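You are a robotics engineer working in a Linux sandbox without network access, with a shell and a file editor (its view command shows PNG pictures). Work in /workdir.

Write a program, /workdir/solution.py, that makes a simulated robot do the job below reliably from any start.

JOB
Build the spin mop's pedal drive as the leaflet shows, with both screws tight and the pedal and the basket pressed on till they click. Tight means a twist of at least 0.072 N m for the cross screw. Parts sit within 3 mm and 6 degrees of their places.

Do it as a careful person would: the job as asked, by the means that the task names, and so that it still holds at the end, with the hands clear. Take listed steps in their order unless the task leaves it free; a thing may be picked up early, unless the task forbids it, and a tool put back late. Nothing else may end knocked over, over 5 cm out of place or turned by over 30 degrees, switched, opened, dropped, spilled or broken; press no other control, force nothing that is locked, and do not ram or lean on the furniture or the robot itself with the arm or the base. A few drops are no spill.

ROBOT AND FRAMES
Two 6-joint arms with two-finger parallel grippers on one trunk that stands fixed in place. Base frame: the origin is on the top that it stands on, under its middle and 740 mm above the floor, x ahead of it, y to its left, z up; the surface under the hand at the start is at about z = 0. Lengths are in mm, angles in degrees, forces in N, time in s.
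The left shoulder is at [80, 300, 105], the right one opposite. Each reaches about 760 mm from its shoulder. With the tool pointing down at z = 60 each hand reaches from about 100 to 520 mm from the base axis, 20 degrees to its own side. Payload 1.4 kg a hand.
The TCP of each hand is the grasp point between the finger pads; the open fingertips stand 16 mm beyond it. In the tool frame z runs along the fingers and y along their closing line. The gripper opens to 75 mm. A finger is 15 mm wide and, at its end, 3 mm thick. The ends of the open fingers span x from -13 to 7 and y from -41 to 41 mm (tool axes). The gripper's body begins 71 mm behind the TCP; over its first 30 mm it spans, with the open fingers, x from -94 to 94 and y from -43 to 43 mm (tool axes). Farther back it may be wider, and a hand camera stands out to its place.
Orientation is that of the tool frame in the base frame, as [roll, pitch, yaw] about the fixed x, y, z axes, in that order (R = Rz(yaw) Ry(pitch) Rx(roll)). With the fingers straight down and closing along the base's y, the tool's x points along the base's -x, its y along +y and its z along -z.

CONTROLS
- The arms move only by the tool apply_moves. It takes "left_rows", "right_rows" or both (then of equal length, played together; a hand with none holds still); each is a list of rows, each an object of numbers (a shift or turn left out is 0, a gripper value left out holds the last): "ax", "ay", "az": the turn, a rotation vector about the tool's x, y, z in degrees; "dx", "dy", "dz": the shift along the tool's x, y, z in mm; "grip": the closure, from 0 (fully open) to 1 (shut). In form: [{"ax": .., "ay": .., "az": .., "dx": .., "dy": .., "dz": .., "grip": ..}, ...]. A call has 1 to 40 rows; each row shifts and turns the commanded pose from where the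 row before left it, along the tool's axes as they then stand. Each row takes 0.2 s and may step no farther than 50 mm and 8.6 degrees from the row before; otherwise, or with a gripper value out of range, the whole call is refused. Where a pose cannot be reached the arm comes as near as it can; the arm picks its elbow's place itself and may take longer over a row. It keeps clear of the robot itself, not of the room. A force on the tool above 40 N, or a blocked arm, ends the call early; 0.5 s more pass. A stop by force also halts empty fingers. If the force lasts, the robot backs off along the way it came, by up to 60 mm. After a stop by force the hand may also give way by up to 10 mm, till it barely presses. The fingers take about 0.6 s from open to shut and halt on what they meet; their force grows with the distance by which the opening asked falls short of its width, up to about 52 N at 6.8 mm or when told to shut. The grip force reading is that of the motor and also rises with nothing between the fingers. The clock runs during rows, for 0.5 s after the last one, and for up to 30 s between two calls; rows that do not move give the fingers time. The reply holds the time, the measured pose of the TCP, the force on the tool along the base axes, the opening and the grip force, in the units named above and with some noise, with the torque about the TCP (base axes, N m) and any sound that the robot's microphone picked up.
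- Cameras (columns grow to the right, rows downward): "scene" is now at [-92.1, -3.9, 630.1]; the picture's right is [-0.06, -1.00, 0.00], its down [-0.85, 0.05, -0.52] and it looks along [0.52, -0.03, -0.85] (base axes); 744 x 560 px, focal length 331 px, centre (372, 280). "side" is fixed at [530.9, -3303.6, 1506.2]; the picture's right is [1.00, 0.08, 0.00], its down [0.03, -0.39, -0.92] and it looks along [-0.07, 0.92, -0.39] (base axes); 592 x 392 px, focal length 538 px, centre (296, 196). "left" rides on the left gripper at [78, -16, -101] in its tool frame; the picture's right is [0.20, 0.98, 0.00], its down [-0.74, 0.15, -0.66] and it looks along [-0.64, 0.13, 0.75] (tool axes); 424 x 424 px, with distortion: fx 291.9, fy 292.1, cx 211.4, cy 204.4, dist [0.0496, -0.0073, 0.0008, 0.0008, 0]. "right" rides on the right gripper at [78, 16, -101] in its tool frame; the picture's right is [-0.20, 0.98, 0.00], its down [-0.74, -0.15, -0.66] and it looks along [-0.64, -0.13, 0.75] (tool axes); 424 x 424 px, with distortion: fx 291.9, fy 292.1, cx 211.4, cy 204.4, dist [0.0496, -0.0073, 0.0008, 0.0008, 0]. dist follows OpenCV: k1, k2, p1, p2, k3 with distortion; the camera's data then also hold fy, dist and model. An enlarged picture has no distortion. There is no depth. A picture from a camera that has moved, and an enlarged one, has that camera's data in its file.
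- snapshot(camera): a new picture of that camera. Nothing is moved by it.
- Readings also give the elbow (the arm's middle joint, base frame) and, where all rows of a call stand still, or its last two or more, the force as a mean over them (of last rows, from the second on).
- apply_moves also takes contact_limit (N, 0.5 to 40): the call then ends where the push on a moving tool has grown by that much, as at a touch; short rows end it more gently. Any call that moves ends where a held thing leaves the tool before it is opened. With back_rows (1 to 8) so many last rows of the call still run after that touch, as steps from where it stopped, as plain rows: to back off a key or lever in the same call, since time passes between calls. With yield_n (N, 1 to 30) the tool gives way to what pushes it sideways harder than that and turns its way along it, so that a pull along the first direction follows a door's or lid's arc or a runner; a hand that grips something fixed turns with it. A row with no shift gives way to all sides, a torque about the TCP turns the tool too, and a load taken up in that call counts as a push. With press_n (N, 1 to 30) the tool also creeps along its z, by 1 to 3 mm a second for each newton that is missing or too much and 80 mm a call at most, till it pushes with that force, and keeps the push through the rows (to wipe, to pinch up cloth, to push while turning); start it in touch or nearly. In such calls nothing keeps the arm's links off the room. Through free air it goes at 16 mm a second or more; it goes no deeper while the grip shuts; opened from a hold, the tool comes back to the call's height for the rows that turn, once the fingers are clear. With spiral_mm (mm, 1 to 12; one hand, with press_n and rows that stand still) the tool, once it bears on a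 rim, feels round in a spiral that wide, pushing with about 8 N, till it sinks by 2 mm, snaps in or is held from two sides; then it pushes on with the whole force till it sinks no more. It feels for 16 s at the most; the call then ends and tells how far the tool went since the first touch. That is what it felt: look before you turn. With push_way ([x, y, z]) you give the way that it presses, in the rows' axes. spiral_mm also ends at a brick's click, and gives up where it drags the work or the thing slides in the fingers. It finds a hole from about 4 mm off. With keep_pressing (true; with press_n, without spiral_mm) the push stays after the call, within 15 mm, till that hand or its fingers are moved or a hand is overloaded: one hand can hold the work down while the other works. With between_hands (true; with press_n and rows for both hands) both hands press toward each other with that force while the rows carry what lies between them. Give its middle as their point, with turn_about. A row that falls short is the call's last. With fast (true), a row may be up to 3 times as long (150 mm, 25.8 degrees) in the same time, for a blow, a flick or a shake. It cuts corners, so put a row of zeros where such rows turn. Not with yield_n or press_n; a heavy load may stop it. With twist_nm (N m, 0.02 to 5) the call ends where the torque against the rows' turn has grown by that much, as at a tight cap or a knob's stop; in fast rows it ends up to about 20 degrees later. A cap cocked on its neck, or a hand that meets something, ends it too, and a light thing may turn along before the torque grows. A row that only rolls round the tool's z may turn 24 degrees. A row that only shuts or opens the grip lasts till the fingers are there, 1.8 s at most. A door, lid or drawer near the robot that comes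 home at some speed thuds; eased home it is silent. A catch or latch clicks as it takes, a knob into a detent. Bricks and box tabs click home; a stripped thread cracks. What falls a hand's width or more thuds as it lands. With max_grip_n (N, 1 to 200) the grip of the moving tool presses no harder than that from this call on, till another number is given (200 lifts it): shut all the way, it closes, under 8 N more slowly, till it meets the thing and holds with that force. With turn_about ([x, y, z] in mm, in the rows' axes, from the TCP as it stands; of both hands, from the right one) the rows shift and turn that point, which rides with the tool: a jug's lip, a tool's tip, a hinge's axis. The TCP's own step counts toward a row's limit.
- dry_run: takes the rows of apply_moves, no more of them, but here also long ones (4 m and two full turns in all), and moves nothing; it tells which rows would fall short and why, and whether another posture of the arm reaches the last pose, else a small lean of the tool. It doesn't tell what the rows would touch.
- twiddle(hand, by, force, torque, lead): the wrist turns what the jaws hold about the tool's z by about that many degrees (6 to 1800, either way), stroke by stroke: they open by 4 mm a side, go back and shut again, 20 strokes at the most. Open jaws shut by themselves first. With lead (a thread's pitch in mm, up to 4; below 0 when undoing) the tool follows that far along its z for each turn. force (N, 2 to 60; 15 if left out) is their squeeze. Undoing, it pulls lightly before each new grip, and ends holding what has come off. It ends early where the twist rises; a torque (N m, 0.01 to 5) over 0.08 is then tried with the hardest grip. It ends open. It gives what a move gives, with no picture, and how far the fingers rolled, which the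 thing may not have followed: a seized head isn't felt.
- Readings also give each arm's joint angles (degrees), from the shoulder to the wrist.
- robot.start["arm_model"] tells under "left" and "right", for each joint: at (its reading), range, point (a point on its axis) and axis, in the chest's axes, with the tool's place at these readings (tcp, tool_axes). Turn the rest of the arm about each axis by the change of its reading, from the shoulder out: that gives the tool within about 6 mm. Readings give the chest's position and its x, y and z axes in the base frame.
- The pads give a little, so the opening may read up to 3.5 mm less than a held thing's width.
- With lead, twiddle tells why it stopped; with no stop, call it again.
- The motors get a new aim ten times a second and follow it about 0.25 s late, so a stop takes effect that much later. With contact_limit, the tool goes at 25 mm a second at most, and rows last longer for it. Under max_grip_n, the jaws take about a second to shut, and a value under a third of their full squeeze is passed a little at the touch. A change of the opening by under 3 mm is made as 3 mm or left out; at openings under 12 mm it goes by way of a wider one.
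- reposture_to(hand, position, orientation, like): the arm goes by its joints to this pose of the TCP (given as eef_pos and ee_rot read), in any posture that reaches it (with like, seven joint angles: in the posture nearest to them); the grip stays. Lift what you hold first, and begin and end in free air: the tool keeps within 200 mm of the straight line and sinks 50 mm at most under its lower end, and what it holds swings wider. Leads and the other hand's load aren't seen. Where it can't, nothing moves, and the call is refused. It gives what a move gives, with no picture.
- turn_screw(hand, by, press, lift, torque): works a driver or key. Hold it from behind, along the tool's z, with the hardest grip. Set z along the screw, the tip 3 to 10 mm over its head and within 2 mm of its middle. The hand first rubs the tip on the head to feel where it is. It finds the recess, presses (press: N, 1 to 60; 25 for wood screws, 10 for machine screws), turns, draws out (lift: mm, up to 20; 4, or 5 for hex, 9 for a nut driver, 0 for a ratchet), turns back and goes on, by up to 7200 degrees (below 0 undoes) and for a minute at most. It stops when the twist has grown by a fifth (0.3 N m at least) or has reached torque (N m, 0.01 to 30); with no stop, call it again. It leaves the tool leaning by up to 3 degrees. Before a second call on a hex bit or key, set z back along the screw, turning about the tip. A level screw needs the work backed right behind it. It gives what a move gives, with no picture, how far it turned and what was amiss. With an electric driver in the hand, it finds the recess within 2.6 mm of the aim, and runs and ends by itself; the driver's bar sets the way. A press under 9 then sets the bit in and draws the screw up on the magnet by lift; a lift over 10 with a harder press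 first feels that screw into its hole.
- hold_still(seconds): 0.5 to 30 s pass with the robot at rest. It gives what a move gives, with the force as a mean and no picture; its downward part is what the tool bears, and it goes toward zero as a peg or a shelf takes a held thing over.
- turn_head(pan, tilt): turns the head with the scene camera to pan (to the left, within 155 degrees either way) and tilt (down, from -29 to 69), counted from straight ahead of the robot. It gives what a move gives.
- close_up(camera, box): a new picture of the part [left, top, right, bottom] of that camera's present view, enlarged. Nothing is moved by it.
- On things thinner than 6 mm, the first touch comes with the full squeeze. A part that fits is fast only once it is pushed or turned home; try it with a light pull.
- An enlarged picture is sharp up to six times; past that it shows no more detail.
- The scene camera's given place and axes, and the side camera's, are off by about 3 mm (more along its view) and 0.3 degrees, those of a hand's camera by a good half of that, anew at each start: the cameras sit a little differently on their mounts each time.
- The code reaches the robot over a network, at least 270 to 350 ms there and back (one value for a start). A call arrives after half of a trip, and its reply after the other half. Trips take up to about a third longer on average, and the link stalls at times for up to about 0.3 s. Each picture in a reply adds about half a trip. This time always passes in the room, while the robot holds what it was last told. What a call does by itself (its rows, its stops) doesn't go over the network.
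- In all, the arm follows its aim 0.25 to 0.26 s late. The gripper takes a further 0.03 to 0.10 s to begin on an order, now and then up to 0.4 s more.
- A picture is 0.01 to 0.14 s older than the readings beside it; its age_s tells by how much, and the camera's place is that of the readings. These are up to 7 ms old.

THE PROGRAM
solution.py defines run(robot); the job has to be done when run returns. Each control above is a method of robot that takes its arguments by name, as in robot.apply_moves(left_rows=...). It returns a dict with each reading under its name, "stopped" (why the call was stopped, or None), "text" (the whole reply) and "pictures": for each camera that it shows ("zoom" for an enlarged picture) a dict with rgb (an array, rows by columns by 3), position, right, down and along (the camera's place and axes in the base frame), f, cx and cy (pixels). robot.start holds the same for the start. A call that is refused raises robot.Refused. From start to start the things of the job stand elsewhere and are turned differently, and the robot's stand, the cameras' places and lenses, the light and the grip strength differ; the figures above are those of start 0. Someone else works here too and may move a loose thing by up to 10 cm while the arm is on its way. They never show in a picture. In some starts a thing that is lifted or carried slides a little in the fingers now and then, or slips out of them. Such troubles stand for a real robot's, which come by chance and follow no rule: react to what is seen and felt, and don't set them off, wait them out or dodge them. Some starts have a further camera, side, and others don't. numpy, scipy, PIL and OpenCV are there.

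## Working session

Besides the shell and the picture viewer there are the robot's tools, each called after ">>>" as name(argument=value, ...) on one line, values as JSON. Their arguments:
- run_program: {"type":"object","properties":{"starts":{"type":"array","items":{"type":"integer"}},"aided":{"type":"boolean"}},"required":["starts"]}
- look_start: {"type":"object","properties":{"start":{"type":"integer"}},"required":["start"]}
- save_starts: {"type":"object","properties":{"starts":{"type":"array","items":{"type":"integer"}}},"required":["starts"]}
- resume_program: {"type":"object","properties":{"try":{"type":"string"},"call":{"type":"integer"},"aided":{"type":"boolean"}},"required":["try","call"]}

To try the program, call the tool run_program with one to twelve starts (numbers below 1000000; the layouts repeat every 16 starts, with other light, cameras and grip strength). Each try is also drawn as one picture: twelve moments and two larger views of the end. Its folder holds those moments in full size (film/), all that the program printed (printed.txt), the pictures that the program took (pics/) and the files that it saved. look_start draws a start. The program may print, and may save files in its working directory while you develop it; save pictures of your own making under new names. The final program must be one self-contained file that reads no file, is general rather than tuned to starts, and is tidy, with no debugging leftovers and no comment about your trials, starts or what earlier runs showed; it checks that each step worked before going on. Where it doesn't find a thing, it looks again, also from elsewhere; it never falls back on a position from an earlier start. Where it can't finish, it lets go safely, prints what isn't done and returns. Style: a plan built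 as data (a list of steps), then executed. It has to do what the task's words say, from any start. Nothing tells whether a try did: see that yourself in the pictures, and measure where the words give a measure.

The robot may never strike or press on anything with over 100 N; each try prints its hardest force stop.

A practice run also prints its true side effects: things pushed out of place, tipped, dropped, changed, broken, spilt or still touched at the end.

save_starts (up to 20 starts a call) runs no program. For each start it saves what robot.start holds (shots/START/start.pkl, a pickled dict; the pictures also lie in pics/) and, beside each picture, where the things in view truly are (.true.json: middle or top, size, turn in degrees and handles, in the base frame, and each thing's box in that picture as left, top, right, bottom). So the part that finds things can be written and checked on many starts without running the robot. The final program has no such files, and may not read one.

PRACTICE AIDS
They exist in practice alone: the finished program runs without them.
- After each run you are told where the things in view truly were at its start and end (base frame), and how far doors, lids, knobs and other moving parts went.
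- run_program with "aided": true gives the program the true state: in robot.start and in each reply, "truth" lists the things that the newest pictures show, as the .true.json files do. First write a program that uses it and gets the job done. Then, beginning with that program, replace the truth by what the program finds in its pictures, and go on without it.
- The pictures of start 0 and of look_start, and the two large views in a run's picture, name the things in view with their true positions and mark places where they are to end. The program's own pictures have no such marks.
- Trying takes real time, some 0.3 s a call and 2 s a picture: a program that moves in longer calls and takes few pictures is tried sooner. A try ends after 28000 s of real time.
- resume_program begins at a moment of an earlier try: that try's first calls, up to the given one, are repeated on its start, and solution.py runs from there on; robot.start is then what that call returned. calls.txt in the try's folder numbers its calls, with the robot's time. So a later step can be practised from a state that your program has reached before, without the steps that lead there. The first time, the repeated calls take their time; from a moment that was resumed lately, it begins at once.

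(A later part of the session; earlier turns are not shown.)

```bash
cd /workdir; cat src/i_bench.py src/j_move.py
```

```text
# ---------------------------------------------------------------- knowing where things are

@dataclass(eq=False)
class Thing:
    """'place' is its pose on the table, or in its parent (a thing or a hand) while it rides on that; None while it is not known."""
    name: str
    kind: Kind
    place: np.ndarray = None
    parent: object = None
    spot: int = None
    tried: list = field(default_factory=list)

    @property
    def root(self):
        """The thing that bears it, or it itself."""
        return self.parent.root if isinstance(self.parent, Thing) else self

    @property
    def pose(self):
        return self.place if self.parent is None else self.parent.pose @ self.place

    @property
    def middle(self):
        return carry(self.pose, self.kind.shape.centre)

    def turned(self, axis, most, step=2.0):
        """Its pose, and those turned about an axis through its middle by up to 'most' degrees either way."""
        angles = radians(np.arange(0, most + 0.1, step))
        turns = pose(Rotation.from_rotvec(np.outer(np.r_[angles, -angles[1:]], axis)).as_matrix())
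        return pose(at=self.middle) @ turns @ pose(at=-self.middle) @ self.pose

    def put(self, place, parent=None):
        self.place, self.parent, self.spot = place, parent, None


def peaks(image, most, floor):
    """The rows and columns of an image's highest local maxima."""
    found = np.argwhere((image == cv2.dilate(image, np.ones((9, 9), np.uint8))) & (image > floor))
    return found[np.argsort(-image[tuple(found.T)])][:most]


def paint(mask, view, points):
    """Fills the outline that the points have in the view."""
    ahead = carry(inv(view.pose), points)
    ahead = ahead[ahead[:, 2] > 10]
    if len(ahead) > 2:
        cv2.fillConvexPoly(mask, cv2.convexHull(view.pixel(ahead).clip(-2e4, 2e4).round().astype(np.int32)), 1)


class Bench:
    """The robot's arms and cameras, and what they have found out about the things on the table."""
    GOOD = 0.6

    def __init__(self, robot):
        self.robot, self.model, self.clutter = robot, Calibration(robot.start), Clutter()
        self.arms = {hand: Arm(robot, hand, self.model) for hand in SIDES}
        self.lenses = {name: View(robot.start["pictures"][name], np.eye(4)) for name in ("scene", *SIDES)}
        table = kinds()
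        self.things = {name: Thing(name, table[name.rstrip(" 12")]) for name in (
            "leaflet", "housing", "cover", "basket", "white gear", "yellow gear", "spindle", "bar", "pedal", "screwdriver",
            "block", "rest", "spring", "screw 1", "screw 2")}
        self.things["spring"].put(shift(z=SPRING_ON_REST), self.things["rest"])

    def known(self, *but):
        return [thing for thing in self.things.values() if thing.place is not None and thing.root.place is not None and thing not in but]

    def obstacles(self, arm, *but, parked=True):
        """What is in the way of an arm, with the other arm folded up or where it now is."""
        other = next(a for a in self.arms.values() if a is not arm)
        frames = self.model.frames(other.hand, FOLDED) if parked else other.frames
        centres, radii = arm_balls(frames)
        balls = gripper_balls(other.hand, other.width)[-21:]
        placed = [(thing.kind.blocks, thing.pose) for thing in self.known(arm.load, *but)] + [(KEEP_OUT, np.eye(4))]
        return Obstacles(placed, (np.r_[centres, carry(frames[-1], np.r_[balls[:, :3], [[-8, 0, -10], [-30, 0, -45]]])],
                                  np.r_[radii, balls[:, 3], 45, 55]), self.clutter)

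    # ------------------------------------------------------------ taking pictures

    def camera(self, name):
        arm = self.arms.get(name)
        return self.model.camera(name, arm.q, arm.slack) if arm else self.model.camera(name)

    def viewed(self, name, picture):
        where = self.camera(name)
        clouds = [cloud for hand, arm in self.arms.items() if hand != name for cloud in arm_outlines(arm.frames, hand, arm.width)]
        clouds += [solid.corners for solid in MAST]
        return View(picture, where, self.lenses[name].white, [carry(inv(where), cloud) for cloud in clouds], name)

    def zoomed(self, name, corner, size):
        box = np.r_[corner, corner + size].round(2).tolist()
        return self.robot.close_up(camera=name, box=box)["pictures"]["zoom"]

    def picture(self, name, centre=None, radius=None):
        """A view of a ball around this centre, as near as the camera has it, or all that the camera sees."""
        lens = self.lenses[name]
        size, middle = lens.size.astype(float), lens.size / 2
        if centre is not None:
            local = carry(inv(self.camera(name)), centre)
            spread = 2 * radius * lens.f * norm(local) / max(local[2], 30) ** 2
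            size, middle = size * np.clip(spread / size.min(), 1 / 6, 1), lens.pixel(local)
        return self.viewed(name, self.zoomed(name, np.clip(middle - size / 2, 0, lens.size - size), size))

    def overview(self):
        """The scene camera's whole view, at twice the size."""
        half = self.lenses["scene"].size / 2
        tiles = [[self.zoomed("scene", half * [i, j], half) for i in (0, 1)] for j in (0, 1)]
        return self.viewed("scene", dict(tiles[0][0], rgb=np.vstack([np.hstack([t["rgb"] for t in row]) for row in tiles])))

    def hiding(self, view, thing, at):
        """The shapes that may stand between the camera and a thing near this point."""
        eye, others = view.pose[:3, 3], []
        way = unit(at - eye)
        for other in self.known(thing):
            along = (other.middle - eye) @ way
            aside = norm(other.middle - eye - along * way)
            if aside < other.kind.shape.radius + thing.kind.shape.radius and along < norm(at - eye) + 100:
                others.append((other.kind.shape, other.pose))
        arm = self.arms.get(view.camera)
        return others + ([(fingers(arm.width), arm.pose)] if arm else [])

    # ------------------------------------------------------------ looking at things whose place is roughly known

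    def fitted(self, view, thing, starts, reach, spread):
        held = isinstance(thing.parent, Arm)
        others = self.hiding(view, thing, carry(starts[0], thing.kind.shape.centre))
        axes = thing.parent.pose[:3, :3] if thing.parent else np.eye(3)
        return locate(view, thing.kind.shape, starts, reach, spread, others, axes, level=not held)

    def best_twin(self, thing, found):
        """The best of the fits that are whole teeth apart."""
        kind, others = thing.kind, self.hiding(found.view, thing, carry(found.pose, thing.kind.shape.centre))
        twins = [fit(found.view, kind.shape, found.pose @ spin(k * kind.period / kind.twins), doubt(0.3, 0.5), 0, others)
                 for k in range(1, kind.twins)]
        return max([found] + twins, key=lambda f: f.edges)

    def note(self, thing, found):
        """Takes in a fit of a thing that rests on the table."""
        frame = levelled(found.pose @ inv(thing.kind.lie))
        if thing.spot is None or np.abs(to_twist(inv(self.model.spot(thing.spot)) @ frame) * [1, 1, 0, 0, 0, 50]).max() > self.error(found.view.camera):
            thing.spot = self.model.new_spot(frame, 20)
        covariance = found.covariance(thing.kind.shape)
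        arm = self.arms.get(found.view.camera)
        q, slack = (arm.q, arm.slack) if arm else (np.zeros(6), np.zeros(6))
        thing.place = self.model.add(Sighting(found.view.camera, q, slack, found.local, covariance, thing.spot, thing.kind.lie))
        found.view.pose = self.camera(found.view.camera)
        for other in self.known(thing):
            if other.spot is not None:
                other.place = self.model.spot(other.spot) @ other.kind.lie

    def error(self, camera):
        """How far off, in mm, a thing may seem to this camera, by how well it is calibrated."""
        postures = len({tuple(s.q.round(1)) for s in self.model.sightings if s.camera == camera})
        return 5 if camera == "scene" else (45, 22, 14, 10, 7)[min(postures, 4)]

    def sight(self, camera, thing, reach=8, view=None):
        """Looks at a thing where it should rest on the table. Tells whether it is there."""
        view = view or self.picture(camera, thing.middle, thing.kind.shape.radius + reach + 4)
        spread = doubt(max(2, reach / 3), [0.12 * reach + 0.5] * 2 + [3])
        found = self.fitted(view, thing, thing.turned(UP, 0.25 * reach), reach, spread)
        if self.GOOD / 2 < found.merit < 0.75:
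            found = max(found, self.fitted(view, thing, [found.pose], 2, spread), key=lambda f: f.merit)
        if found.merit > self.GOOD and found.share > 0.2:
            self.note(thing, found)
        return found.merit > self.GOOD

    def sight_rider(self, view, thing, starts, reach, spread):
        """Looks at a thing that is held or lies on another one, and takes over its pose there. Tells whether it is there."""
        found = self.fitted(view, thing, starts, reach, spread)
        if found.merit > self.GOOD:
            shape, start = thing.kind.shape, min(starts, key=lambda T: norm(to_twist(inv(T) @ found.pose) * [1, 1, 1, 50, 50, 50]))
            prior = np.linalg.inv(stiffness_of(shape, start, spread, thing.parent.pose[:3, :3]))
            step = prior @ np.linalg.solve(prior + found.covariance(shape), to_twist(inv(start) @ found.pose))
            thing.place = inv(thing.parent.pose) @ start @ from_twist(step)
        return found.merit > self.GOOD

    def find_mount(self, arm):
        """Finds where the hand's camera sits, from how it sees the fingers."""
        view = self.picture(arm.hand, arm.pose[:3, 3], arm.width / 2 + 22)
        found = locate(view, fingers(arm.width), [arm.pose], 6, doubt(3, 0.1), level=False)
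        if found.outline > 0.3:
            eye = inv(found.local)[:3, 3]
            self.model.add_mount(arm.hand, eye + FINGERS_SEEM_NEARER * unit(eye))

    # ------------------------------------------------------------ searching

    def silhouettes(self, view, *but):
        mask = np.zeros(view.raw.shape[:2], np.uint8)
        for thing in self.known(*but):
            for block in thing.kind.blocks[:1 if thing.name == "leaflet" else None]:
                paint(mask, view, carry(thing.pose, block.corners))
        return cv2.dilate(mask, np.ones((2 * int(view.f / 130) + 1,) * 2, np.uint8))

    def find_leaflet(self, view):
        """Finds the leaflet by its three rows of four teal pictures, and then by its outline."""
        teal = blurred((view.tinted("teal") > 0.25).astype(np.float32), view.f / 70)
        inside = [(x, 0, z) for x in (-150, -50, 50, 150) for z in (48, 135, 210)]
        outside = [(x, 0, z) for x in (-150, -50, 50, 150) for z in (0, 275)] + [(x, 0, z) for x in (-225, 225) for z in (48, 135, 210)]
        x, y, yaw = (grid.ravel() for grid in np.mgrid[200:900:16, -700:700:16, -1.6:1.6:0.1])
        poses = flat(x, y, yaw + np.arctan2(y, x) - pi / 2)
        column, row = view.project(carry(poses @ CARD, inside + outside)).clip(0, view.size - 1).astype(int).T
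        best = poses[np.argmax(teal[row[:12], column[:12]].mean(0) - teal[row[12:], column[12:]].mean(0))]
        leaflet = self.things["leaflet"]
        found = self.fitted(view, leaflet, [best @ spin(angle) for angle in radians([0, -3, 3, -6, 6])], 15, doubt([9, 9, 1], [0.3, 0.3, 3]))
        leaflet.put(levelled(found.pose if found.merit > 0.4 else best))

    def table_top(self, view, grid):
        """Which points of a level grid the view shows on the table: within the hull of the grey ground before the wall."""
        pixels = view.project(grid)
        seen = view.shows(pixels) & (carry(inv(self.things["leaflet"].pose), grid)[..., 1] < 100)
        grey = cv2.erode((seen & (sample(view.strange, pixels) == 0)).astype(np.uint8), np.ones((5, 5)))
        _, labels, stats, _ = cv2.connectedComponentsWithStats(grey)
        hull, areas = np.zeros_like(grey), stats[:, cv2.CC_STAT_AREA] * (np.arange(len(stats)) > 0)
        if areas.any():
            cv2.fillConvexPoly(hull, cv2.convexHull(cv2.findNonZero((areas > 0.2 * areas.max())[labels].astype(np.uint8))), 1)
        return seen & (hull > 0)

    def candidates(self, view, thing):
        """Places where the view shows a patch of about the thing's colour and size."""
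        shape = thing.kind.shape
        cell = max(1.5, shape.radius / 12)
        x, y = np.mgrid[-120:900:cell, -800:800:cell]
        grid = np.dstack([x, y, np.full(x.shape, carry(thing.kind.lie, shape.centre)[2])])
        pixels = view.project(grid)
        usable = self.table_top(view, grid) & (sample(self.silhouettes(view, thing), pixels) == 0)
        patch = sample(view.tinted(shape.colour) if shape.colour else view.speckle, pixels)
        if thing.name == "basket":
            patch = np.maximum(patch - 0.35, sample(view.speckle, pixels))
        width = shape.radius / cell
        crowd = blurred(patch if shape.colour else np.maximum(patch, sample(view.strange, pixels)), 1.1 * width)
        lumps = blurred(patch * usable, 0.4 * width) - (0.8 if shape.colour else 1.5) * crowd
        return [grid[i, j] for i, j in peaks(lumps * usable, 6, 0.03)]

    def stands_out(self, found, shape):
        """How much more the fitted outline of a metal thing is marked inside than the ground around it."""
        view, inside = found.view, np.zeros(found.view.raw.shape[:2], np.uint8)
        paint(inside, view, carry(found.pose, shape.corners))
        apart = cv2.distanceTransform(1 - inside, cv2.DIST_L2, 3) * found.local[2, 3] / view.f
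        marks = norm(np.dstack(slopes(blurred(view.rgb, 1.0))), axis=2) / (view.rgb.mean(2) + 0.1) > 0.04 + 2 * view.grain
        return marks[inside > 0].mean() - 3 * (marks | (view.strange > 0))[(apart > 2.5) & (apart < 6)].mean()

    def search(self, view, thing):
        """Looks for a thing all over the view, and at the likely places closely. Tells whether it was found."""
        kind, metal = thing.kind, thing.kind.shape.colour is None
        turns = spin(np.linspace(0, kind.period, int(kind.period / radians(15 if metal else 5)) + 1, endpoint=False))
        centre = carry(kind.lie, kind.shape.centre) * [1, 1, 0]
        for point in self.candidates(view, thing):
            rough = self.fitted(view, thing, shift(*point[:2]) @ turns @ pose(at=-centre) @ kind.lie, 0.4 * kind.shape.radius,
                                doubt([4, 4, 1], [0.4, 0.4, 4]))
            if rough.merit < (0.4 if metal else kind.least - 0.17):
                continue
            middle = carry(rough.pose, kind.shape.centre)
            near = self.picture(view.camera, middle, 1.3 * kind.shape.radius + 10)
            starts = shift(*middle) @ (turns if metal else turns[:1]) @ shift(*-middle) @ rough.pose
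            thing.put(rough.pose)
            found = self.fitted(near, thing, starts, 4, doubt([3, 3, 1.5], [0.6, 0.6, 4]))
            if found.share > 0.4 and found.merit > kind.least and (not metal or found.merit + self.stands_out(found, kind.shape) > 1.25):
                thing.put(found.pose)
                self.note(thing, self.best_twin(thing, found))
                return True
            thing.put(None)
        return False

    def has_gone(self, view, thing):
        """Whether the thing's place is in plain view, and it is not there."""
        shown = Edges(view, thing.kind.shape, thing.pose, self.hiding(view, thing, thing.middle)).share
        return shown > 0.35 and not self.sight(view.camera, thing, 6)

    def survey(self, view):
        """Checks the loose things that the view should show, searches for the missing ones and maps the rest."""
        if self.things["leaflet"].place is None:
            self.find_leaflet(view)
        loose = [thing for thing in self.things.values() if not thing.parent and thing.name != "leaflet"]
        for thing in loose:
            if thing.place is not None and self.has_gone(view, thing):
                thing.put(None)
        for thing in loose:
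            if thing.place is None:
                self.search(view, thing)
        self.clutter.update(view, view.strange, self.silhouettes(view))


# ---------------------------------------------------------------- finding ways for the arms

PAST_FINGERS = spin(radians(-17), 0)


def strain(q):
    """How ill postures suit fine work; infinite where they cannot be had."""
    margin, cramped = degrees(leeway(q)), np.maximum(-q[..., 1] - 0.1, 0) * 4
    return np.where(margin > 2.5, 12 / np.maximum(margin, 1) + (q[..., 4] / 0.7) ** 2 + (q[..., 5] / 2.5) ** 2 + cramped ** 2, np.inf)


class Mover(Bench):
    """Takes the hands from place to place, clear of everything."""

    def __init__(self, robot):
        super().__init__(robot)
        self.dice, self.working = np.random.default_rng(0), "left"

    def room(self, arm, obstacles, q, width, load=None):
        """The least room, beyond what it needs, that any part of the arm and of its load has in these postures."""
        frames, balls = self.model.frames(arm.hand, q), gripper_balls(arm.hand, width)
        if load:
            balls = np.r_[balls, np.pad(carry(load.place, load.kind.hull), ((0, 0), (0, 2)))]
        centres, radii = arm_balls(frames)
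        points = np.concatenate([carry(frames[-1], balls[:, :3]), centres[..., 3:, :]], -2)
        return obstacles.room(points, np.r_[balls[:, 3] + balls[:, 4], radii[3:] + 12]).min(-1)

    def margin(self, arm):
        return 12 + self.error(arm.hand) / 2

    def threaded(self, arm, postures):
        """A path through these postures, in steps that start and end gently."""
        dense = np.concatenate([np.linspace(a, b, 25)[1:] for a, b in zip(postures, postures[1:])])
        dense = gaussian_filter1d(np.r_[[postures[0]] * 4, dense, [postures[-1]] * 4], 1.0, axis=0, mode="nearest")
        poses = self.model.frames(arm.hand, dense)[-1]
        steps = to_twist(inv(poses[:-1]) @ poses[1:])
        way = np.r_[0, np.cumsum(np.maximum(norm(steps[:, :3], axis=1) / 44, norm(steps[:, 3:], axis=1) / radians(7.5)))]
        speeds = next(v for v in (np.minimum(1, np.minimum(np.arange(n) + 1, n - np.arange(n)) / 4) for n in count(1)) if v.sum() >= way[-1])
        return np.array([np.interp(np.cumsum(speeds) / speeds.sum() * way[-1], way, joint) for joint in dense.T]).T

    def way_to(self, arm, goal, width):
        """The lowest path to a posture that keeps a margin, which shrinks near its ends; None if every path is blocked."""
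        obstacles, margin = self.obstacles(arm, parked=False), self.margin(arm)
        ends = np.array([arm.q, goal])
        end_room = self.room(arm, obstacles, ends, width, arm.load)
        end_places = self.model.frames(arm.hand, ends)[-1][:, :3, 3]
        lifts = [ends - radians([0, angle, 0, -angle / 3, 0, 0]) for angle in (0, 7, 14, 24)]
        tucks = [lifts[2] + share * (FOLDED - lifts[2]) * [0, 1, 1, 1, 1, 0] for share in (0.35, 0.7, 1)]
        choices = [[ends[0], *vias, ends[1]] for vias in lifts] + [[ends[0], lifts[2][0], *vias, lifts[2][1], ends[1]] for vias in tucks]
        choices += [[ends[0], *vias, ends[1]] for vias in tucks]
        vias = lifts[2] + self.dice.uniform(0, 1, (40, 1, 1)) * (tucks[2] - lifts[2]) + self.dice.normal(0, 0.25, (40, 1, 6))
        choices += [[ends[0], lifts[1][0], 0.7 * a + 0.3 * b, 0.3 * a + 0.7 * b, lifts[1][1], ends[1]] for a, b in vias]
        best, most = None, -np.inf
        for postures in choices:
            path = self.threaded(arm, [ends[0], *np.clip(postures[1:-1], LOWEST + 0.03, HIGHEST - 0.03), ends[1]])
            if leeway(path).min() < 0:
                continue
            dense = np.r_[path, (path + np.r_[[arm.q], path[:-1]]) / 2]
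            away = norm(self.model.frames(arm.hand, dense)[-1][:, None, :3, 3] - end_places, axis=2)
            room = self.room(arm, obstacles, dense, width, arm.load)
            spare = (room - np.minimum(margin, (end_room + 0.15 * away - 1).min(1))).min()
            if spare >= 0:
                return path
            if spare > most and (room > np.minimum(margin / 3, (end_room + 0.03 * away - 3).min(1))).all():
                best, most = path, spare
        return best

    def travel(self, arm, goal, width=None):
        """Takes the arm to a posture, after the other one has made way."""
        if leeway(goal) < 0:
            raise Trouble(f"the {arm.hand} hand cannot reach that far")
        for other in self.arms.values():
            if other is not arm and np.abs(other.q - FOLDED)[:4].max() > 0.2:
                self.park(other)
        path = self.way_to(arm, goal, max(arm.width, width or 0))
        if path is None:
            raise Trouble(f"the {arm.hand} hand has no free way")
        self.working = arm.hand
        arm.follow(path, width)

    def park(self, arm, swing=0.0):
        goal = FOLDED + [swing, 0, 0, 0, 0, 0]
        if np.abs(arm.q - goal).max() > 0.03:
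            path = self.way_to(arm, goal, arm.width)
            if path is None:
                raise Trouble(f"the {arm.hand} arm cannot be folded up")
            arm.follow(path)

    def vantage(self, arm, point, distances, novelty=0.0):
        """A posture from which the hand's camera looks at the point; 'novelty' favours those that differ from earlier ones."""
        n = 1500
        out = point - self.model.foot(arm.hand)[:3, 3]
        heading, pitch, roll = (radians(self.dice.uniform(*span, n)) for span in ((-75, 75), (12, 62), (135, 225)))
        looks = turn(2, np.arctan2(out[1], out[0]) + heading - pi / 2) @ turn(0, pi + pitch) @ turn(2, roll)
        tools = pose(looks, point) @ shift(z=-self.dice.uniform(*distances, n)) @ PAST_FINGERS @ inv(self.model.mount(arm.hand))
        q = arm.joints_for(tools)
        q = q[(strain(q) < 3) & (lean_of(tools @ pose(DOWN)) < radians(40))][:300]
        q = q[self.room(arm, self.obstacles(arm), q, arm.width, arm.load) > self.margin(arm)] if len(q) else q
        if not len(q):
            raise Trouble(f"the {arm.hand} hand finds no place to look from")
        earlier = np.array([s.q for s in self.model.sightings if s.camera == arm.hand] or [arm.q])
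        return q[np.argmin(strain(q) - novelty * norm((q[:, None] - earlier) * [1, 1.5, 1.5, 1.5, 1.5, 0.7], axis=2).min(1))]

    def acquaint(self, arm):
        """Calibrates an arm by looking at the larger things from several postures."""
        foot = self.model.foot(arm.hand)[:3, 3]
        marks = [thing for thing in self.known() if not thing.parent and thing.kind.shape.colour and thing.kind.shape.radius > 25]
        large = sorted((thing for thing in marks if thing.name in ("housing", "cover")), key=lambda thing: norm(thing.middle - foot))
        large = [thing for thing in large if norm(thing.middle - foot) < 560] or large[:1]
        for k in range(7):
            if self.error(arm.hand) < 8:
                return
            target = large[k % len(large)]
            self.travel(arm, self.vantage(arm, target.middle, (210, 300), novelty=4.0 * (k > 0)), 30)
            self.find_mount(arm)
            view = self.picture(arm.hand)
            if self.sight(arm.hand, target, self.error(arm.hand), view):
                for thing in marks:
                    if thing is not target and norm(view.project(thing.middle) - view.centre) < 0.36 * view.size[0]:
                        self.sight(arm.hand, thing, 12, view)
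        raise Trouble(f"the {arm.hand} hand's camera does not make out the housing")

    def views(self):
        """Ever more views of the table: from the head with the arms swung aside, and then from the hands."""
        for swing in (0, -65, 50):
            for arm in self.arms.values():
                with suppress(Trouble):
                    self.park(arm, radians(swing) * SIDES[arm.hand])
            yield self.overview()
        for (far, bearing), arm in product(((260, 35), (420, 25), (420, -10), (230, -20), (400, -40), (190, 75), (200, -70)), self.arms.values()):
            with suppress(Trouble):
                point = carry(foot_of(arm.hand) @ spin(radians(bearing) * SIDES[arm.hand]), far * X)
                self.travel(arm, self.vantage(arm, point, (280, 340)), 0)
                yield self.picture(arm.hand)

    def take_stock(self, wanted):
        """Surveys the table for as long as a wanted thing is missing."""
        for view in self.views():
            self.survey(view)
            if all(thing.root.place is not None for thing in wanted):
                return
```

```bash
cd /workdir; cat src/k_hand.py src/g_model.py; cat dev/hook.py dev/m3.py dev/m9.py dev/m13.py dev/build.py dev/lg.sh
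```

```text
# ---------------------------------------------------------------- choosing how to hold a thing

@dataclass
class Hold:
    """A way to move a thing: the arm, the grasp, the tool's pose in the thing's frame and the thing's pose at the end."""
    cost: float
    arm: Arm = None
    grasp: Grasp = None
    tool: np.ndarray = None
    goal: np.ndarray = None


def cheapest(holds):
    return min(holds, key=lambda hold: hold.cost, default=Hold(np.inf))


def backed_off(thing, tools, height):
    """The tool's poses, drawn back along the fingers till their tips are so high over the thing."""
    top = carry(thing.pose, thing.kind.shape.corners)[:, 2].max()
    return tools @ shift(z=np.maximum(top + height - carry(tools, [PAD_X, 0, TIP])[..., 2], 0) / np.minimum(tools[..., 2, 2], -0.3))


def awkward(arm, tools, others):
    """The cost of working at these poses, from which the tool must also get to the other ones."""
    q = arm.joints_for(tools)
    return strain(q) + 0.3 * strain(arm.joints_for(others)) + 2 * lean_of(tools @ pose(DOWN)) ** 2 + np.fmax(q[..., 1] - 0.9, 0)


def goal_costs(arm, goals, grasp, which, lift):
    """The cost of letting a thing down to each goal, and of swinging it there, with each of these poses of a grasp."""
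    swung = (goals[..., None, :, :] @ spin(angle) @ grasp.poses[which] for angle in radians(grasp.swings))
    return np.mean([awkward(arm, tools, raised(tools, lift)) for tools in swung], axis=0)


class Chooser(Mover):
    """Weighs the ways in which the hands could take a thing and set it down."""
    GAP, LET_GO, DETOUR = 5.0, 2.0, 4.0

    def crowded(self, arm, obstacles, tools, others, width):
        """The cost of having little room at these poses and on the way to the other ones."""
        ends = arm.joints_for(tools), arm.joints_for(others)
        room = np.min([self.room(arm, obstacles, ends[0] + share * (ends[1] - ends[0]), width) for share in (0, 0.4, 1)], axis=0)
        return np.where(room > -7, np.exp(-np.maximum(room, -7) / 2.5), np.inf)

    def pick_costs(self, arm, thing, grasp):
        """The cost of each of the grasp's poses; those near one that has failed cost more."""
        tools = thing.pose @ grasp.poses
        looks = backed_off(thing, tools, 30)
        costs = awkward(arm, tools, looks)
        can = np.isfinite(costs)
        if can.any():
            costs[can] += self.crowded(arm, self.obstacles(arm, thing), tools[can], looks[can], grasp.width + 2 * self.GAP)
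        for hand, tool in thing.tried:
            costs += 3 * (hand == arm.hand) * np.exp(-(norm(to_twist(inv(tool) @ tools)[:, 3:], axis=1) / 0.6) ** 2)
        return costs

    def best_hold(self, arm, thing, grasp, pick_costs, goals, lift):
        """The arm's cheapest way to take the thing and to let it down by 'lift' mm to one of the goals."""
        can, best = np.flatnonzero(np.isfinite(pick_costs)), Hold(np.inf)
        tools = goals[:, None] @ grasp.poses[can]
        costs = pick_costs[can] + goal_costs(arm, goals, grasp, can, lift)
        order = np.argsort(costs, axis=None)[:min(np.isfinite(costs).sum(), 1500)]
        obstacles = self.obstacles(arm, thing)
        for first in range(0, len(order), 100):
            i, j = np.unravel_index(order[first:first + 100], costs.shape)
            if costs[i[0], j[0]] > best.cost:
                break
            total = costs[i, j] + self.crowded(arm, obstacles, tools[i, j], raised(tools[i, j], lift), grasp.width + 2 * self.LET_GO)
            k = np.argmin(total)
            if total[k] < best.cost:
                best = Hold(total[k], arm, grasp, grasp.poses[can[j[k]]], goals[i[k]])
        return best

    def choose_hold(self, thing, goals, lift, grasp):
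        return cheapest(self.best_hold(arm, thing, grasp, self.pick_costs(arm, thing, grasp), goals, lift) for arm in self.arms.values())

    def free_spots(self, thing, turns):
        """Poses in which the thing could lie on the table clear of all else, and the room that it would have there."""
        cell, corner = 5.0, np.array([-100.0, -700.0])
        grid = np.dstack([np.dstack(np.indices((180, 280))) * cell + corner, np.full((180, 280), 20.0)])
        rooms = self.obstacles(self.arms["left"], thing).room(grid, 0, over_table=False)
        lying = pose(at=-carry(thing.kind.lie, thing.kind.shape.centre) * [1, 1, 0]) @ thing.kind.lie
        x, y = (axis.ravel() for axis in np.mgrid[140:480:20, -440:441:20])
        spots = (shift(x, y)[:, None] @ spin(np.linspace(0, 2 * pi, turns, endpoint=False)) @ lying).reshape(-1, 4, 4)
        i, j = np.moveaxis(((carry(spots, thing.kind.footprint)[..., :2] - corner) / cell).round().astype(int), -1, 0)
        room = rooms[i, j].min(1)
        return spots[room > 22], room[room > 22]

    def choose_relay(self, thing, goals, lift, last):
        """The best hold for laying the thing down on the table somewhere, from where the grasp 'last' takes it to a goal."""
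        spots, room = self.free_spots(thing, 4 if last.yaws is ANY_WAY else 18)
        some = self.dice.permutation(len(spots))[:1200]
        spots, room, start = spots[some], room[some], (thing.place, thing.parent, thing.spot)
        picks = {(arm, grasp): self.pick_costs(arm, thing, grasp) for arm in self.arms.values() for grasp in thing.kind.grasps}

        def costs_at_spots(arm, grasp, before):
            few = np.argsort(before)[:24]
            tools = spots[:, None] @ grasp.poses[few]
            return (awkward(arm, tools, raised(tools, 40)) + before[few]).min(1)

        costs = np.min([costs_at_spots(*way, before) for way, before in picks.items()], axis=0) + np.exp(2 - room / 15)
        costs += np.min([costs_at_spots(arm, last, goal_costs(arm, goals, last, ..., lift).min(0)) for arm in self.arms.values()], axis=0)
        holds, tried, thing.tried = [], thing.tried, []
        for spot in spots[np.argsort(costs)[:min(20, np.isfinite(costs).sum())]]:
            holds.append(cheapest(self.best_hold(arm, thing, grasp, before, spot[None], 40) for (arm, grasp), before in picks.items()))
            thing.put(spot)
            holds[-1].cost += self.choose_hold(thing, goals, lift, last).cost + self.DETOUR
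            thing.place, thing.parent, thing.spot = start
        thing.tried = tried
        return cheapest(holds)
# ---------------------------------------------------------------- calibration

@dataclass
class Sighting:
    """A thing's pose in a camera's frame and its covariance, with the arm's joints and the side that their play was on.
    'spot' numbers the thing's place on the table; 'lie' is its pose in that place's frame."""
    camera: str
    q: np.ndarray
    slack: np.ndarray
    local: np.ndarray
    covariance: np.ndarray
    spot: int
    lie: np.ndarray


class Calibration:
    """The errors of both arms and of the cameras, estimated together with the places of the things seen at rest."""
    OFFSETS, FOOT, MOUNT, PLAY = slice(0, 6), slice(6, 12), slice(12, 18), slice(18, 24)
    ARM_DOUBT = np.r_[radians([1.5, 3, 3, 3, 3, 3]), doubt(14, [0.5, 0.5, 0.1]), doubt(0.4, 0.2), radians([0.06] * 6)]
    ARM_GUESS = np.r_[np.zeros(18), radians([0.11, 0.02, 0.02, 0.02, 0.02, 0.02])]
    WOBBLE = doubt(0.45, 0.13)
    HOME = radians([0, 25, -13, -12, 0, 0])

    def __init__(self, start):
        self.head = picture_pose(start["pictures"]["scene"])
        self.mounts = {hand: inv(read_pose(start, hand)) @ picture_pose(start["pictures"][hand]) for hand in SIDES}
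        self.guess = np.r_[self.ARM_GUESS, self.ARM_GUESS, np.zeros(6)]
        self.doubt = np.r_[self.ARM_DOUBT, self.ARM_DOUBT, doubt([3, 3, 5], 0.3)]
        self.x, self.sightings, self.eyes = self.guess.copy(), [], {hand: [] for hand in SIDES}

    def errors(self, hand, x=None):
        return (self.x if x is None else x)[0 if hand == "left" else 24:][:24]

    def foot(self, hand, x=None):
        return foot_of(hand) @ from_twist(self.errors(hand, x)[self.FOOT])

    def offsets(self, hand, slack, x=None):
        errors = self.errors(hand, x)
        return errors[self.OFFSETS] + errors[self.PLAY] * slack

    def frames(self, hand, q, slack=0, x=None):
        return chain(self.foot(hand, x), q + self.offsets(hand, slack, x))

    def mount(self, hand, x=None):
        return from_twist(self.errors(hand, x)[self.MOUNT]) @ self.mounts[hand]

    def camera(self, name, q=None, slack=0, x=None):
        if name == "scene":
            return self.head @ from_twist((self.x if x is None else x)[48:54])
        return self.frames(name, q, slack, x)[-1] @ self.mount(name, x)

    def add_mount(self, hand, eye):
        """Takes in a measurement of where a hand's camera sits on its tool."""
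        self.eyes[hand].append(eye)
        self.mounts[hand][:3, 3] = np.median(self.eyes[hand], axis=0)

    def new_spot(self, T, spread):
        """Opens a place on the table near the pose T, within so many mm, and gives its number."""
        place = [T[0, 3], T[1, 3], yaw_of(T)]
        self.x, self.guess = np.r_[self.x, place], np.r_[self.guess, place]
        self.doubt = np.r_[self.doubt, spread, spread, spread / 50]
        return (len(self.x) - 54) // 3 - 1

    def spot(self, number, x=None):
        return flat(*(self.x if x is None else x)[54:].reshape(-1, 3)[number].T)

    def add(self, sighting):
        """Takes the sighting in, and gives the thing's pose as the camera that saw it has it."""
        self.sightings.append(sighting)
        self.solve()
        resting = self.spot(sighting.spot) @ sighting.lie
        seen = self.camera(sighting.camera, sighting.q, sighting.slack) @ sighting.local
        wobble = np.diag(self.WOBBLE ** 2)
        return resting @ from_twist(wobble @ np.linalg.solve(wobble + sighting.covariance, to_twist(inv(resting) @ seen)))

    def solve(self):
        groups = []
        for name in {s.camera for s in self.sightings}:
            own = [s for s in self.sightings if s.camera == name]
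            wobble = np.diag(self.WOBBLE ** 2)
            groups.append((name, *(np.array([getattr(s, key) for s in own]) for key in ("q", "slack", "local", "spot", "lie")),
                           np.linalg.inv(np.linalg.cholesky([s.covariance + wobble for s in own]))))

        def misses(x):
            rows = [(weights @ to_twist(inv(self.spot(spots, x) @ lies) @ self.camera(name, q, slack, x) @ local)[..., None])[..., 0]
                    for name, q, slack, local, spots, lies, weights in groups]
            home = [(self.frames(hand, self.HOME, 0, x)[-1] - chain(foot_of(hand), self.HOME)[-1])[:3, 3] / 4 for hand in SIDES]
            return np.concatenate(rows + [np.concatenate(home)[None]])

        for _ in range(6):
            miss = misses(self.x)
            J = np.stack([(misses(self.x + 1e-3 * nudge) - miss) * 1e3 for nudge in np.diag(self.doubt)], -1)
            prior, step = (self.x - self.guess) / self.doubt, np.zeros(len(self.x))
            for again in range(4):
                left = miss + J @ step
                weight = 1 / (1 + (left ** 2).mean(1) / 4) if again else np.ones(len(miss))
                A, b = (J * np.sqrt(weight)[:, None, None]).reshape(-1, len(step)), (miss * np.sqrt(weight)[:, None]).ravel()
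                step = -np.linalg.solve(A.T @ A + np.eye(len(step)), A.T @ b + prior)
            self.x = self.x + step * self.doubt
            if np.abs(step[:54]).max() < 0.3:
                break


# ---------------------------------------------------------------- DEV HOOK
import pickle as _pk, time as _time, base64 as _b64, zlib as _zl, traceback as _tb
np.set_printoptions(precision=2, suppress=True, linewidth=200)
class _Dev:
    n = 0; t = 0; fits = []; calls = []; states = {}; log = None; truth = []; pics = {}; reads = {}
def say(*a):
    if _Dev.log is None: _Dev.log = open('log.txt', 'w')
    print(f'[{_Dev.n} {_Dev.t:.0f}s]', *a, file=_Dev.log, flush=True)
class _Spy:
    def __init__(s, robot): s._r, s.start, s.Refused = robot, robot.start, robot.Refused
    def __getattr__(s, name):
        def call(**k):
            r = getattr(s._r, name)(**k); _Dev.n += 1; _Dev.t = r.get('t', _Dev.t)
            if name != 'close_up':
                _Dev.calls.append((_Dev.n, name, {a: b for a, b in k.items() if 'rows' not in a}, {a: b for a, b in r.items() if a not in ('pictures', 'truth')}))
                odd = {a: b for a, b in r.items() if b and a not in ('t', 'text', 'pictures', 'truth', 'stops so far') and not a.startswith(('left_', 'right_', 'chest', 'head')) and 'allow a turn' not in a}
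                if odd: say('  reply', name, odd)
            else:
                r['pictures']['zoom']['n'] = _Dev.n; _Dev.pics[_Dev.n] = cv2.imencode('.jpg', r['pictures']['zoom']['rgb'], [cv2.IMWRITE_JPEG_QUALITY, 93, cv2.IMWRITE_JPEG_SAMPLING_FACTOR, cv2.IMWRITE_JPEG_SAMPLING_FACTOR_444])[1]
                if 'truth' in r: _Dev.truth.append((_Dev.n, r['truth']))
                _Dev.reads[_Dev.n] = dict({a: b for a, b in r.items() if a not in ('pictures', 'truth')}, cam={a: b for a, b in r['pictures']['zoom'].items() if a != 'rgb'})
            return r
        return call
_view_init = View.__init__
def _vi(self, picture, *a, **k):
    _view_init(self, picture, *a, **k); self.n = picture.get('n', -1)
View.__init__ = _vi
_fitted = Bench.fitted
def _f(self, view, thing, starts, reach, spread, *a, **k):
    f = _fitted(self, view, thing, starts, reach, spread, *a, **k)
    if view.size[0] < 800:
        arm = self.arms.get(view.camera)
        _Dev.fits.append(dict(n=view.n, name=thing.name, cam=view.camera, f=view.f, centre=view.centre, pose=view.pose, white=view.white, covers=[c.astype(np.float32) for c in view.covers],
            starts=np.array(starts), reach=reach, spread=spread, found=f.pose, merit=(f.outline, f.edges, f.share), held=isinstance(thing.parent, Arm),
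            axes=thing.parent.pose[:3, :3] if thing.parent else np.eye(3), others=[(t.name, t.pose) for t in self.known(thing)], hand=arm and (arm.width, arm.pose)))
        c = thing.kind.shape.centre; d = carry(f.pose, c) - carry(starts[0], c); r = degrees(Rotation.from_matrix(f.pose[:3, :3] @ starts[0][:3, :3].T).as_rotvec())
        if isinstance(thing.parent, Arm): d, r = d @ thing.parent.pose[:3, :3], r @ thing.parent.pose[:3, :3]
        if view.camera != 'scene' or f.merit > .55: say(f'  fit {view.camera} {thing.name}{" (held)" if isinstance(thing.parent, Arm) else ""} {f.outline:.2f}/{f.edges:.2f} sh{f.share:.2f} d', d.round(1), 'r', r.round(1))
    return f
Bench.fitted = _f
_send = Arm.send
def _s(self, aims, *a, **k):
    ok = _send(self, aims, *a, **k); _Dev.calls[-1][2].update(hand=self.hand, aim=aims[-1], q=self.q, rows=len(aims), tool=self.pose); return ok
Arm.send = _s
def _dump(b, label):
    key = lambda p: None if p is None else ('arm', p.hand) if isinstance(p, Arm) else ('thing', p.name)
    plain = lambda o, *skip: {k: v for k, v in vars(o).items() if k not in skip}
    _Dev.states[label] = _pk.dumps(dict(n=_Dev.n, model=plain(b.model, 'sightings'), sightings=[vars(s) for s in b.model.sightings], clutter=np.packbits(b.clutter.taken),
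        arms={h: dict(plain(a, 'robot', 'model', 'load', 'reply', 'grasp'), load=a.load and a.load.name, grasp=a.grasp and (a.grasp.width,)) for h, a in b.arms.items()},
        things={k: dict(plain(t, 'kind', 'parent'), parent=key(t.parent), lie=t.kind.lie) for k, t in b.things.items()},
        lenses={k: dict(f=v.f, cx=v.centre[0] + .5, cy=v.centre[1] + .5, size=v.size, white=v.white) for k, v in b.lenses.items()},
        rest=plain(b, 'robot', 'model', 'clutter', 'arms', 'things', 'lenses')))
    say('=== STATE', label)
def _restore(cls, robot, blob):
    S = _pk.loads(blob); b = cls.__new__(cls); b.robot = robot; _Dev.n = S['n']
    b.model = Calibration.__new__(Calibration); vars(b.model).update(S['model']); b.model.sightings = [Sighting(**s) for s in S['sightings']]
    b.clutter = Clutter(); b.clutter.taken = np.unpackbits(S['clutter'])[:b.clutter.taken.size].reshape(Clutter.SIZE) > 0
    b.clutter.apart = cv2.distanceTransform((~b.clutter.taken).astype(np.uint8), cv2.DIST_L2, 5).clip(0, 250) * Clutter.CELL
    b.lenses = {k: View(dict(v, rgb=np.zeros((*v['size'][::-1], 3), np.uint8)), np.eye(4), v['white']) for k, v in S['lenses'].items()}
    table = kinds(); b.things = {k: Thing(k, table[k.rstrip(' 12')]) for k in S['things']}; b.arms = {}
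    for h, a in S['arms'].items():
        arm = b.arms[h] = Arm(robot, h, b.model); vars(arm).update(a); arm.load = b.things.get(a['load']); arm.grasp = a.get('grasp') and Grasp(None, 0, a['grasp'][0], ())
    for k, t in S['things'].items():
        vars(b.things[k]).update(t); b.things[k].kind.lie = t.get('lie', b.things[k].kind.lie); p = t['parent']; b.things[k].parent = p and (b.arms if p[0] == 'arm' else b.things)[p[1]]
    vars(b).update(S['rest']); return b
def _save():
    _pk.dump(dict(fits=_Dev.fits, calls=_Dev.calls, states=_Dev.states, truth=_Dev.truth, pics=_Dev.pics, reads=_Dev.reads), open('log.pkl', 'wb'))
def _guard(f):
    def run(robot):
        t0 = _time.process_time()
        try: f(_Spy(robot))
        except Exception: say(_tb.format_exc()); print(_tb.format_exc().strip().split(chr(10))[-1])
        say('cpu', _time.process_time() - t0); _save()
    return run
def rel(b,step):
    x=b.offset(step); return np.r_[x[:3],degrees(x[3:])].round(1)
def run(robot):
    first=0
    if _BLOB: b=_restore(Builder,robot,_BLOB); first=int(_LABEL.split()[0])
    else: b=Builder(robot); b.take_stock([b.things[s.part] for s in PLAN]); [b.acquaint(a) for a in b.arms.values()]
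    for k,step in list(enumerate(PLAN))[first:]:
        _dump(b,f'{k} {step.part}')
        if b.things[step.part].place is None: b.take_stock([b.things[step.part]])
        step.action(b,step,PLAN[k:])
    _dump(b,'end')
def tru(b,cam):
    t=b.things['screw 1']; b.picture(cam,t.middle,25)
    say('   truth',[(t['name'][:9],t['centre'],t['yaw'],t['tilt'],t['foot_top_z']) for t in _Dev.truth[-1][1] if t['name'] in('cross screw','gear cover')])
def run(robot):
    b=_restore(Builder,robot,_BLOB); t=b.things['screw 1']; c=b.things['cover']; h=b.things['housing']
    arm=b.arms['right']; tip=np.array([PAD_X,0,TIP])
    for k,force in enumerate([15]*5+[8,8,15,30]):
        at=carry(c.pose,[*POSTS[0],COVER_TOP])
        out=at-b.model.foot(arm.hand)[:3,3]
        tools=pose(turn(2,np.arctan2(out[1],out[0])+radians(np.arange(95,-96,-5)))@DOWN,at)@pose(at=-tip)
        arm.follow(arm.joints_for(raised(tools[::-1],14)))
        b.sight(arm.hand,c,8)
        at=carry(c.pose,[*POSTS[0],COVER_TOP]); T=pose(tools[0][:3,:3],at)@pose(at=-tip)
        arm.settle(T,tip,within=1.0); s=arm.sink(raised(T,-5),tip,1.0)-5; arm.relax()
        arm.set_fingers(0,force)
        say('stroke',k,'height',s,'miss',carry(inv(T)@arm.pose,tip)-tip,'width',arm.width,degrees(arm.q).round(),arm.force)
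        P=arm.pose
        for a in (0,60,120):
            path=pose(at=at)@spin(-radians(np.arange(a+5,a+61,5)))@pose(at=-at)@P
            arm.follow(arm.joints_for(path),free=False)
            k>4 and say('   tip',carry(arm.pose,tip)-at,'F',arm.force,'M',arm.reply['right_wrist_torque'],'lag',degrees(arm.q-arm.aim),arm.width,arm.reply['right_grip_force'])
            if k>4 or a==120: tru(b,arm.hand)
        arm.relax(); arm.set_fingers(20); arm.rise(10)
        _dump(b,f's{k}')
def tru(b,cam):
    t=b.things['screw 1']; b.picture(cam,t.middle,25)
    T={t['name']:t for t in _Dev.truth[-1][1] if t['name']=='gear cover' or t['name']=='cross screw' and t['centre'][2]>20}
    return (T['cross screw']['yaw']-T['gear cover']['yaw'])%360,T['gear cover']['yaw'],T['cross screw']['centre']
def twist(arm):
    m=[]
    for k in range(4): arm.send(arm.aim[None]); m.append(arm.reply[arm.hand+'_wrist_torque'][2])
    return round(np.mean(m)*1000)
def run(robot):
    b=_restore(Builder,robot,_BLOB); t=b.things['screw 1']; c=b.things['cover']; h=b.things['housing']
    arm=b.arms['right']; tip=np.array([PAD_X,0,TIP])
    at=carry(c.pose,[*POSTS[0],COVER_TOP])
    out=at-b.model.foot(arm.hand)[:3,3]
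    tools=pose(turn(2,np.arctan2(out[1],out[0])+radians(np.arange(30,-96,-5)))@DOWN,at)@pose(at=-tip)
    arm.follow(arm.joints_for(raised(tools[::-1],14)))
    b.sight(arm.hand,c,8)
    at=carry(c.pose,[*POSTS[0],COVER_TOP]); T=pose(tools[0][:3,:3],at)@pose(at=-tip)
    arm.settle(T,tip,within=1.0); s=arm.sink(raised(T,-5),tip,1.0)-5; arm.relax()
    arm.set_fingers(0,30)
    P=arm.pose; a=0; y0=tru(b,'right')[1]
    def go(da,F):
        nonlocal a
        q=arm.joints_for(pose(at=at)@spin(-radians(a+np.linspace(0,da,4)[1:]))@pose(at=-at)@P); a+=da
        arm.send(q-arm.lag.mean(0)+(-F*UP)@arm.levers(at)/arm.STIFFNESS); m=twist(arm); r=tru(b,'right')
        say('a',a,'F',F,'Mz',m,'rel,cover',r,arm.force,'tool',degrees(yaw_of(arm.pose@inv(P))).round(1),arm.width,arm.reply['right_grip_force']); return r[1]
    go(18,0); go(6,0); arm.relax(); arm.set_fingers(22); arm.rise(15); arm.aim=None; arm.lag=radians([[-0.22, -0.43, -0.3, -0.19, -0.37, -0.28], [0.22, 0.65, 0.35, 0.21, 0.33, 0.3]])
    b.travel(arm,b.vantage(arm,c.middle,(210,260)),40); b.sight(arm.hand,c,40); b.picture('right',carry(c.pose,[*POSTS[0],29]),5)
    _dump(b,'snug')
    d=b.things['screwdriver']; _Dev.shots=[]
    for k in range(5):
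        b.travel(arm,b.vantage(arm,carry(d.pose,[20 if k<2 else 95,0,8]),(220,260) if k<2 else (130,170),novelty=5),40); b.sight('right',d,6)
        for p,r in (([0,0,12],115),([-50,0,15],60),([95,0,4],10)):
            v=b.picture('right',carry(d.pose,p),r); _Dev.fits.append(dict(n=v.n,name='shot',f=v.f,centre=v.centre,pose=v.pose,white=v.white,covers=[],cam='right',found=d.pose,hand=(arm.width,arm.pose),others=[])); say(k,p)
    _dump(b,'end')
"""build.py [dev main file] [try state-label]   (no args: the final program)"""
import sys,glob,pickle,base64,zlib
src='\n\n'.join(open(f).read().strip('\n')+'\n' for f in sorted(glob.glob('/workdir/src/[a-z]_*.py')))
if len(sys.argv)>1:
    src+='\n\n'+open('/workdir/dev/hook.py').read()+'\n_BLOB = None\n'
    if len(sys.argv)>2:
        blob=pickle.load(open(f'/workdir/runs/{sys.argv[2]}/log.pkl','rb'))['states'][sys.argv[3]]
        src+=f"_LABEL = {sys.argv[3]!r}\n_BLOB = _zl.decompress(_b64.b64decode({base64.b64encode(zlib.compress(blob))!r}))\n"
        print('resume at call',pickle.loads(blob)['n'])
    src+=open('/workdir/dev/'+sys.argv[1]).read()+'\nrun = _guard(run)\n'
compile(src,'solution.py','exec'); open('/workdir/solution.py','w').write(src)
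#!/bin/bash
# lg.sh run from to [all]: log lines between call numbers
awk -F'[][]' -v a=${2:-0} -v b=${3:-99999} '/^\[/{split($2,x," "); n=x[1]} n>=a && n<=b' /workdir/runs/$1/log.txt | { if [ -z "$4" ]; then grep -v "  fit "; else cat; fi; } | grep -v '^  File\|^    \|^$' | sed -E 's/([0-9]\.[0-9]{2})[0-9]+/\1/g; s/  +/ /g' | cut -c1-200
```

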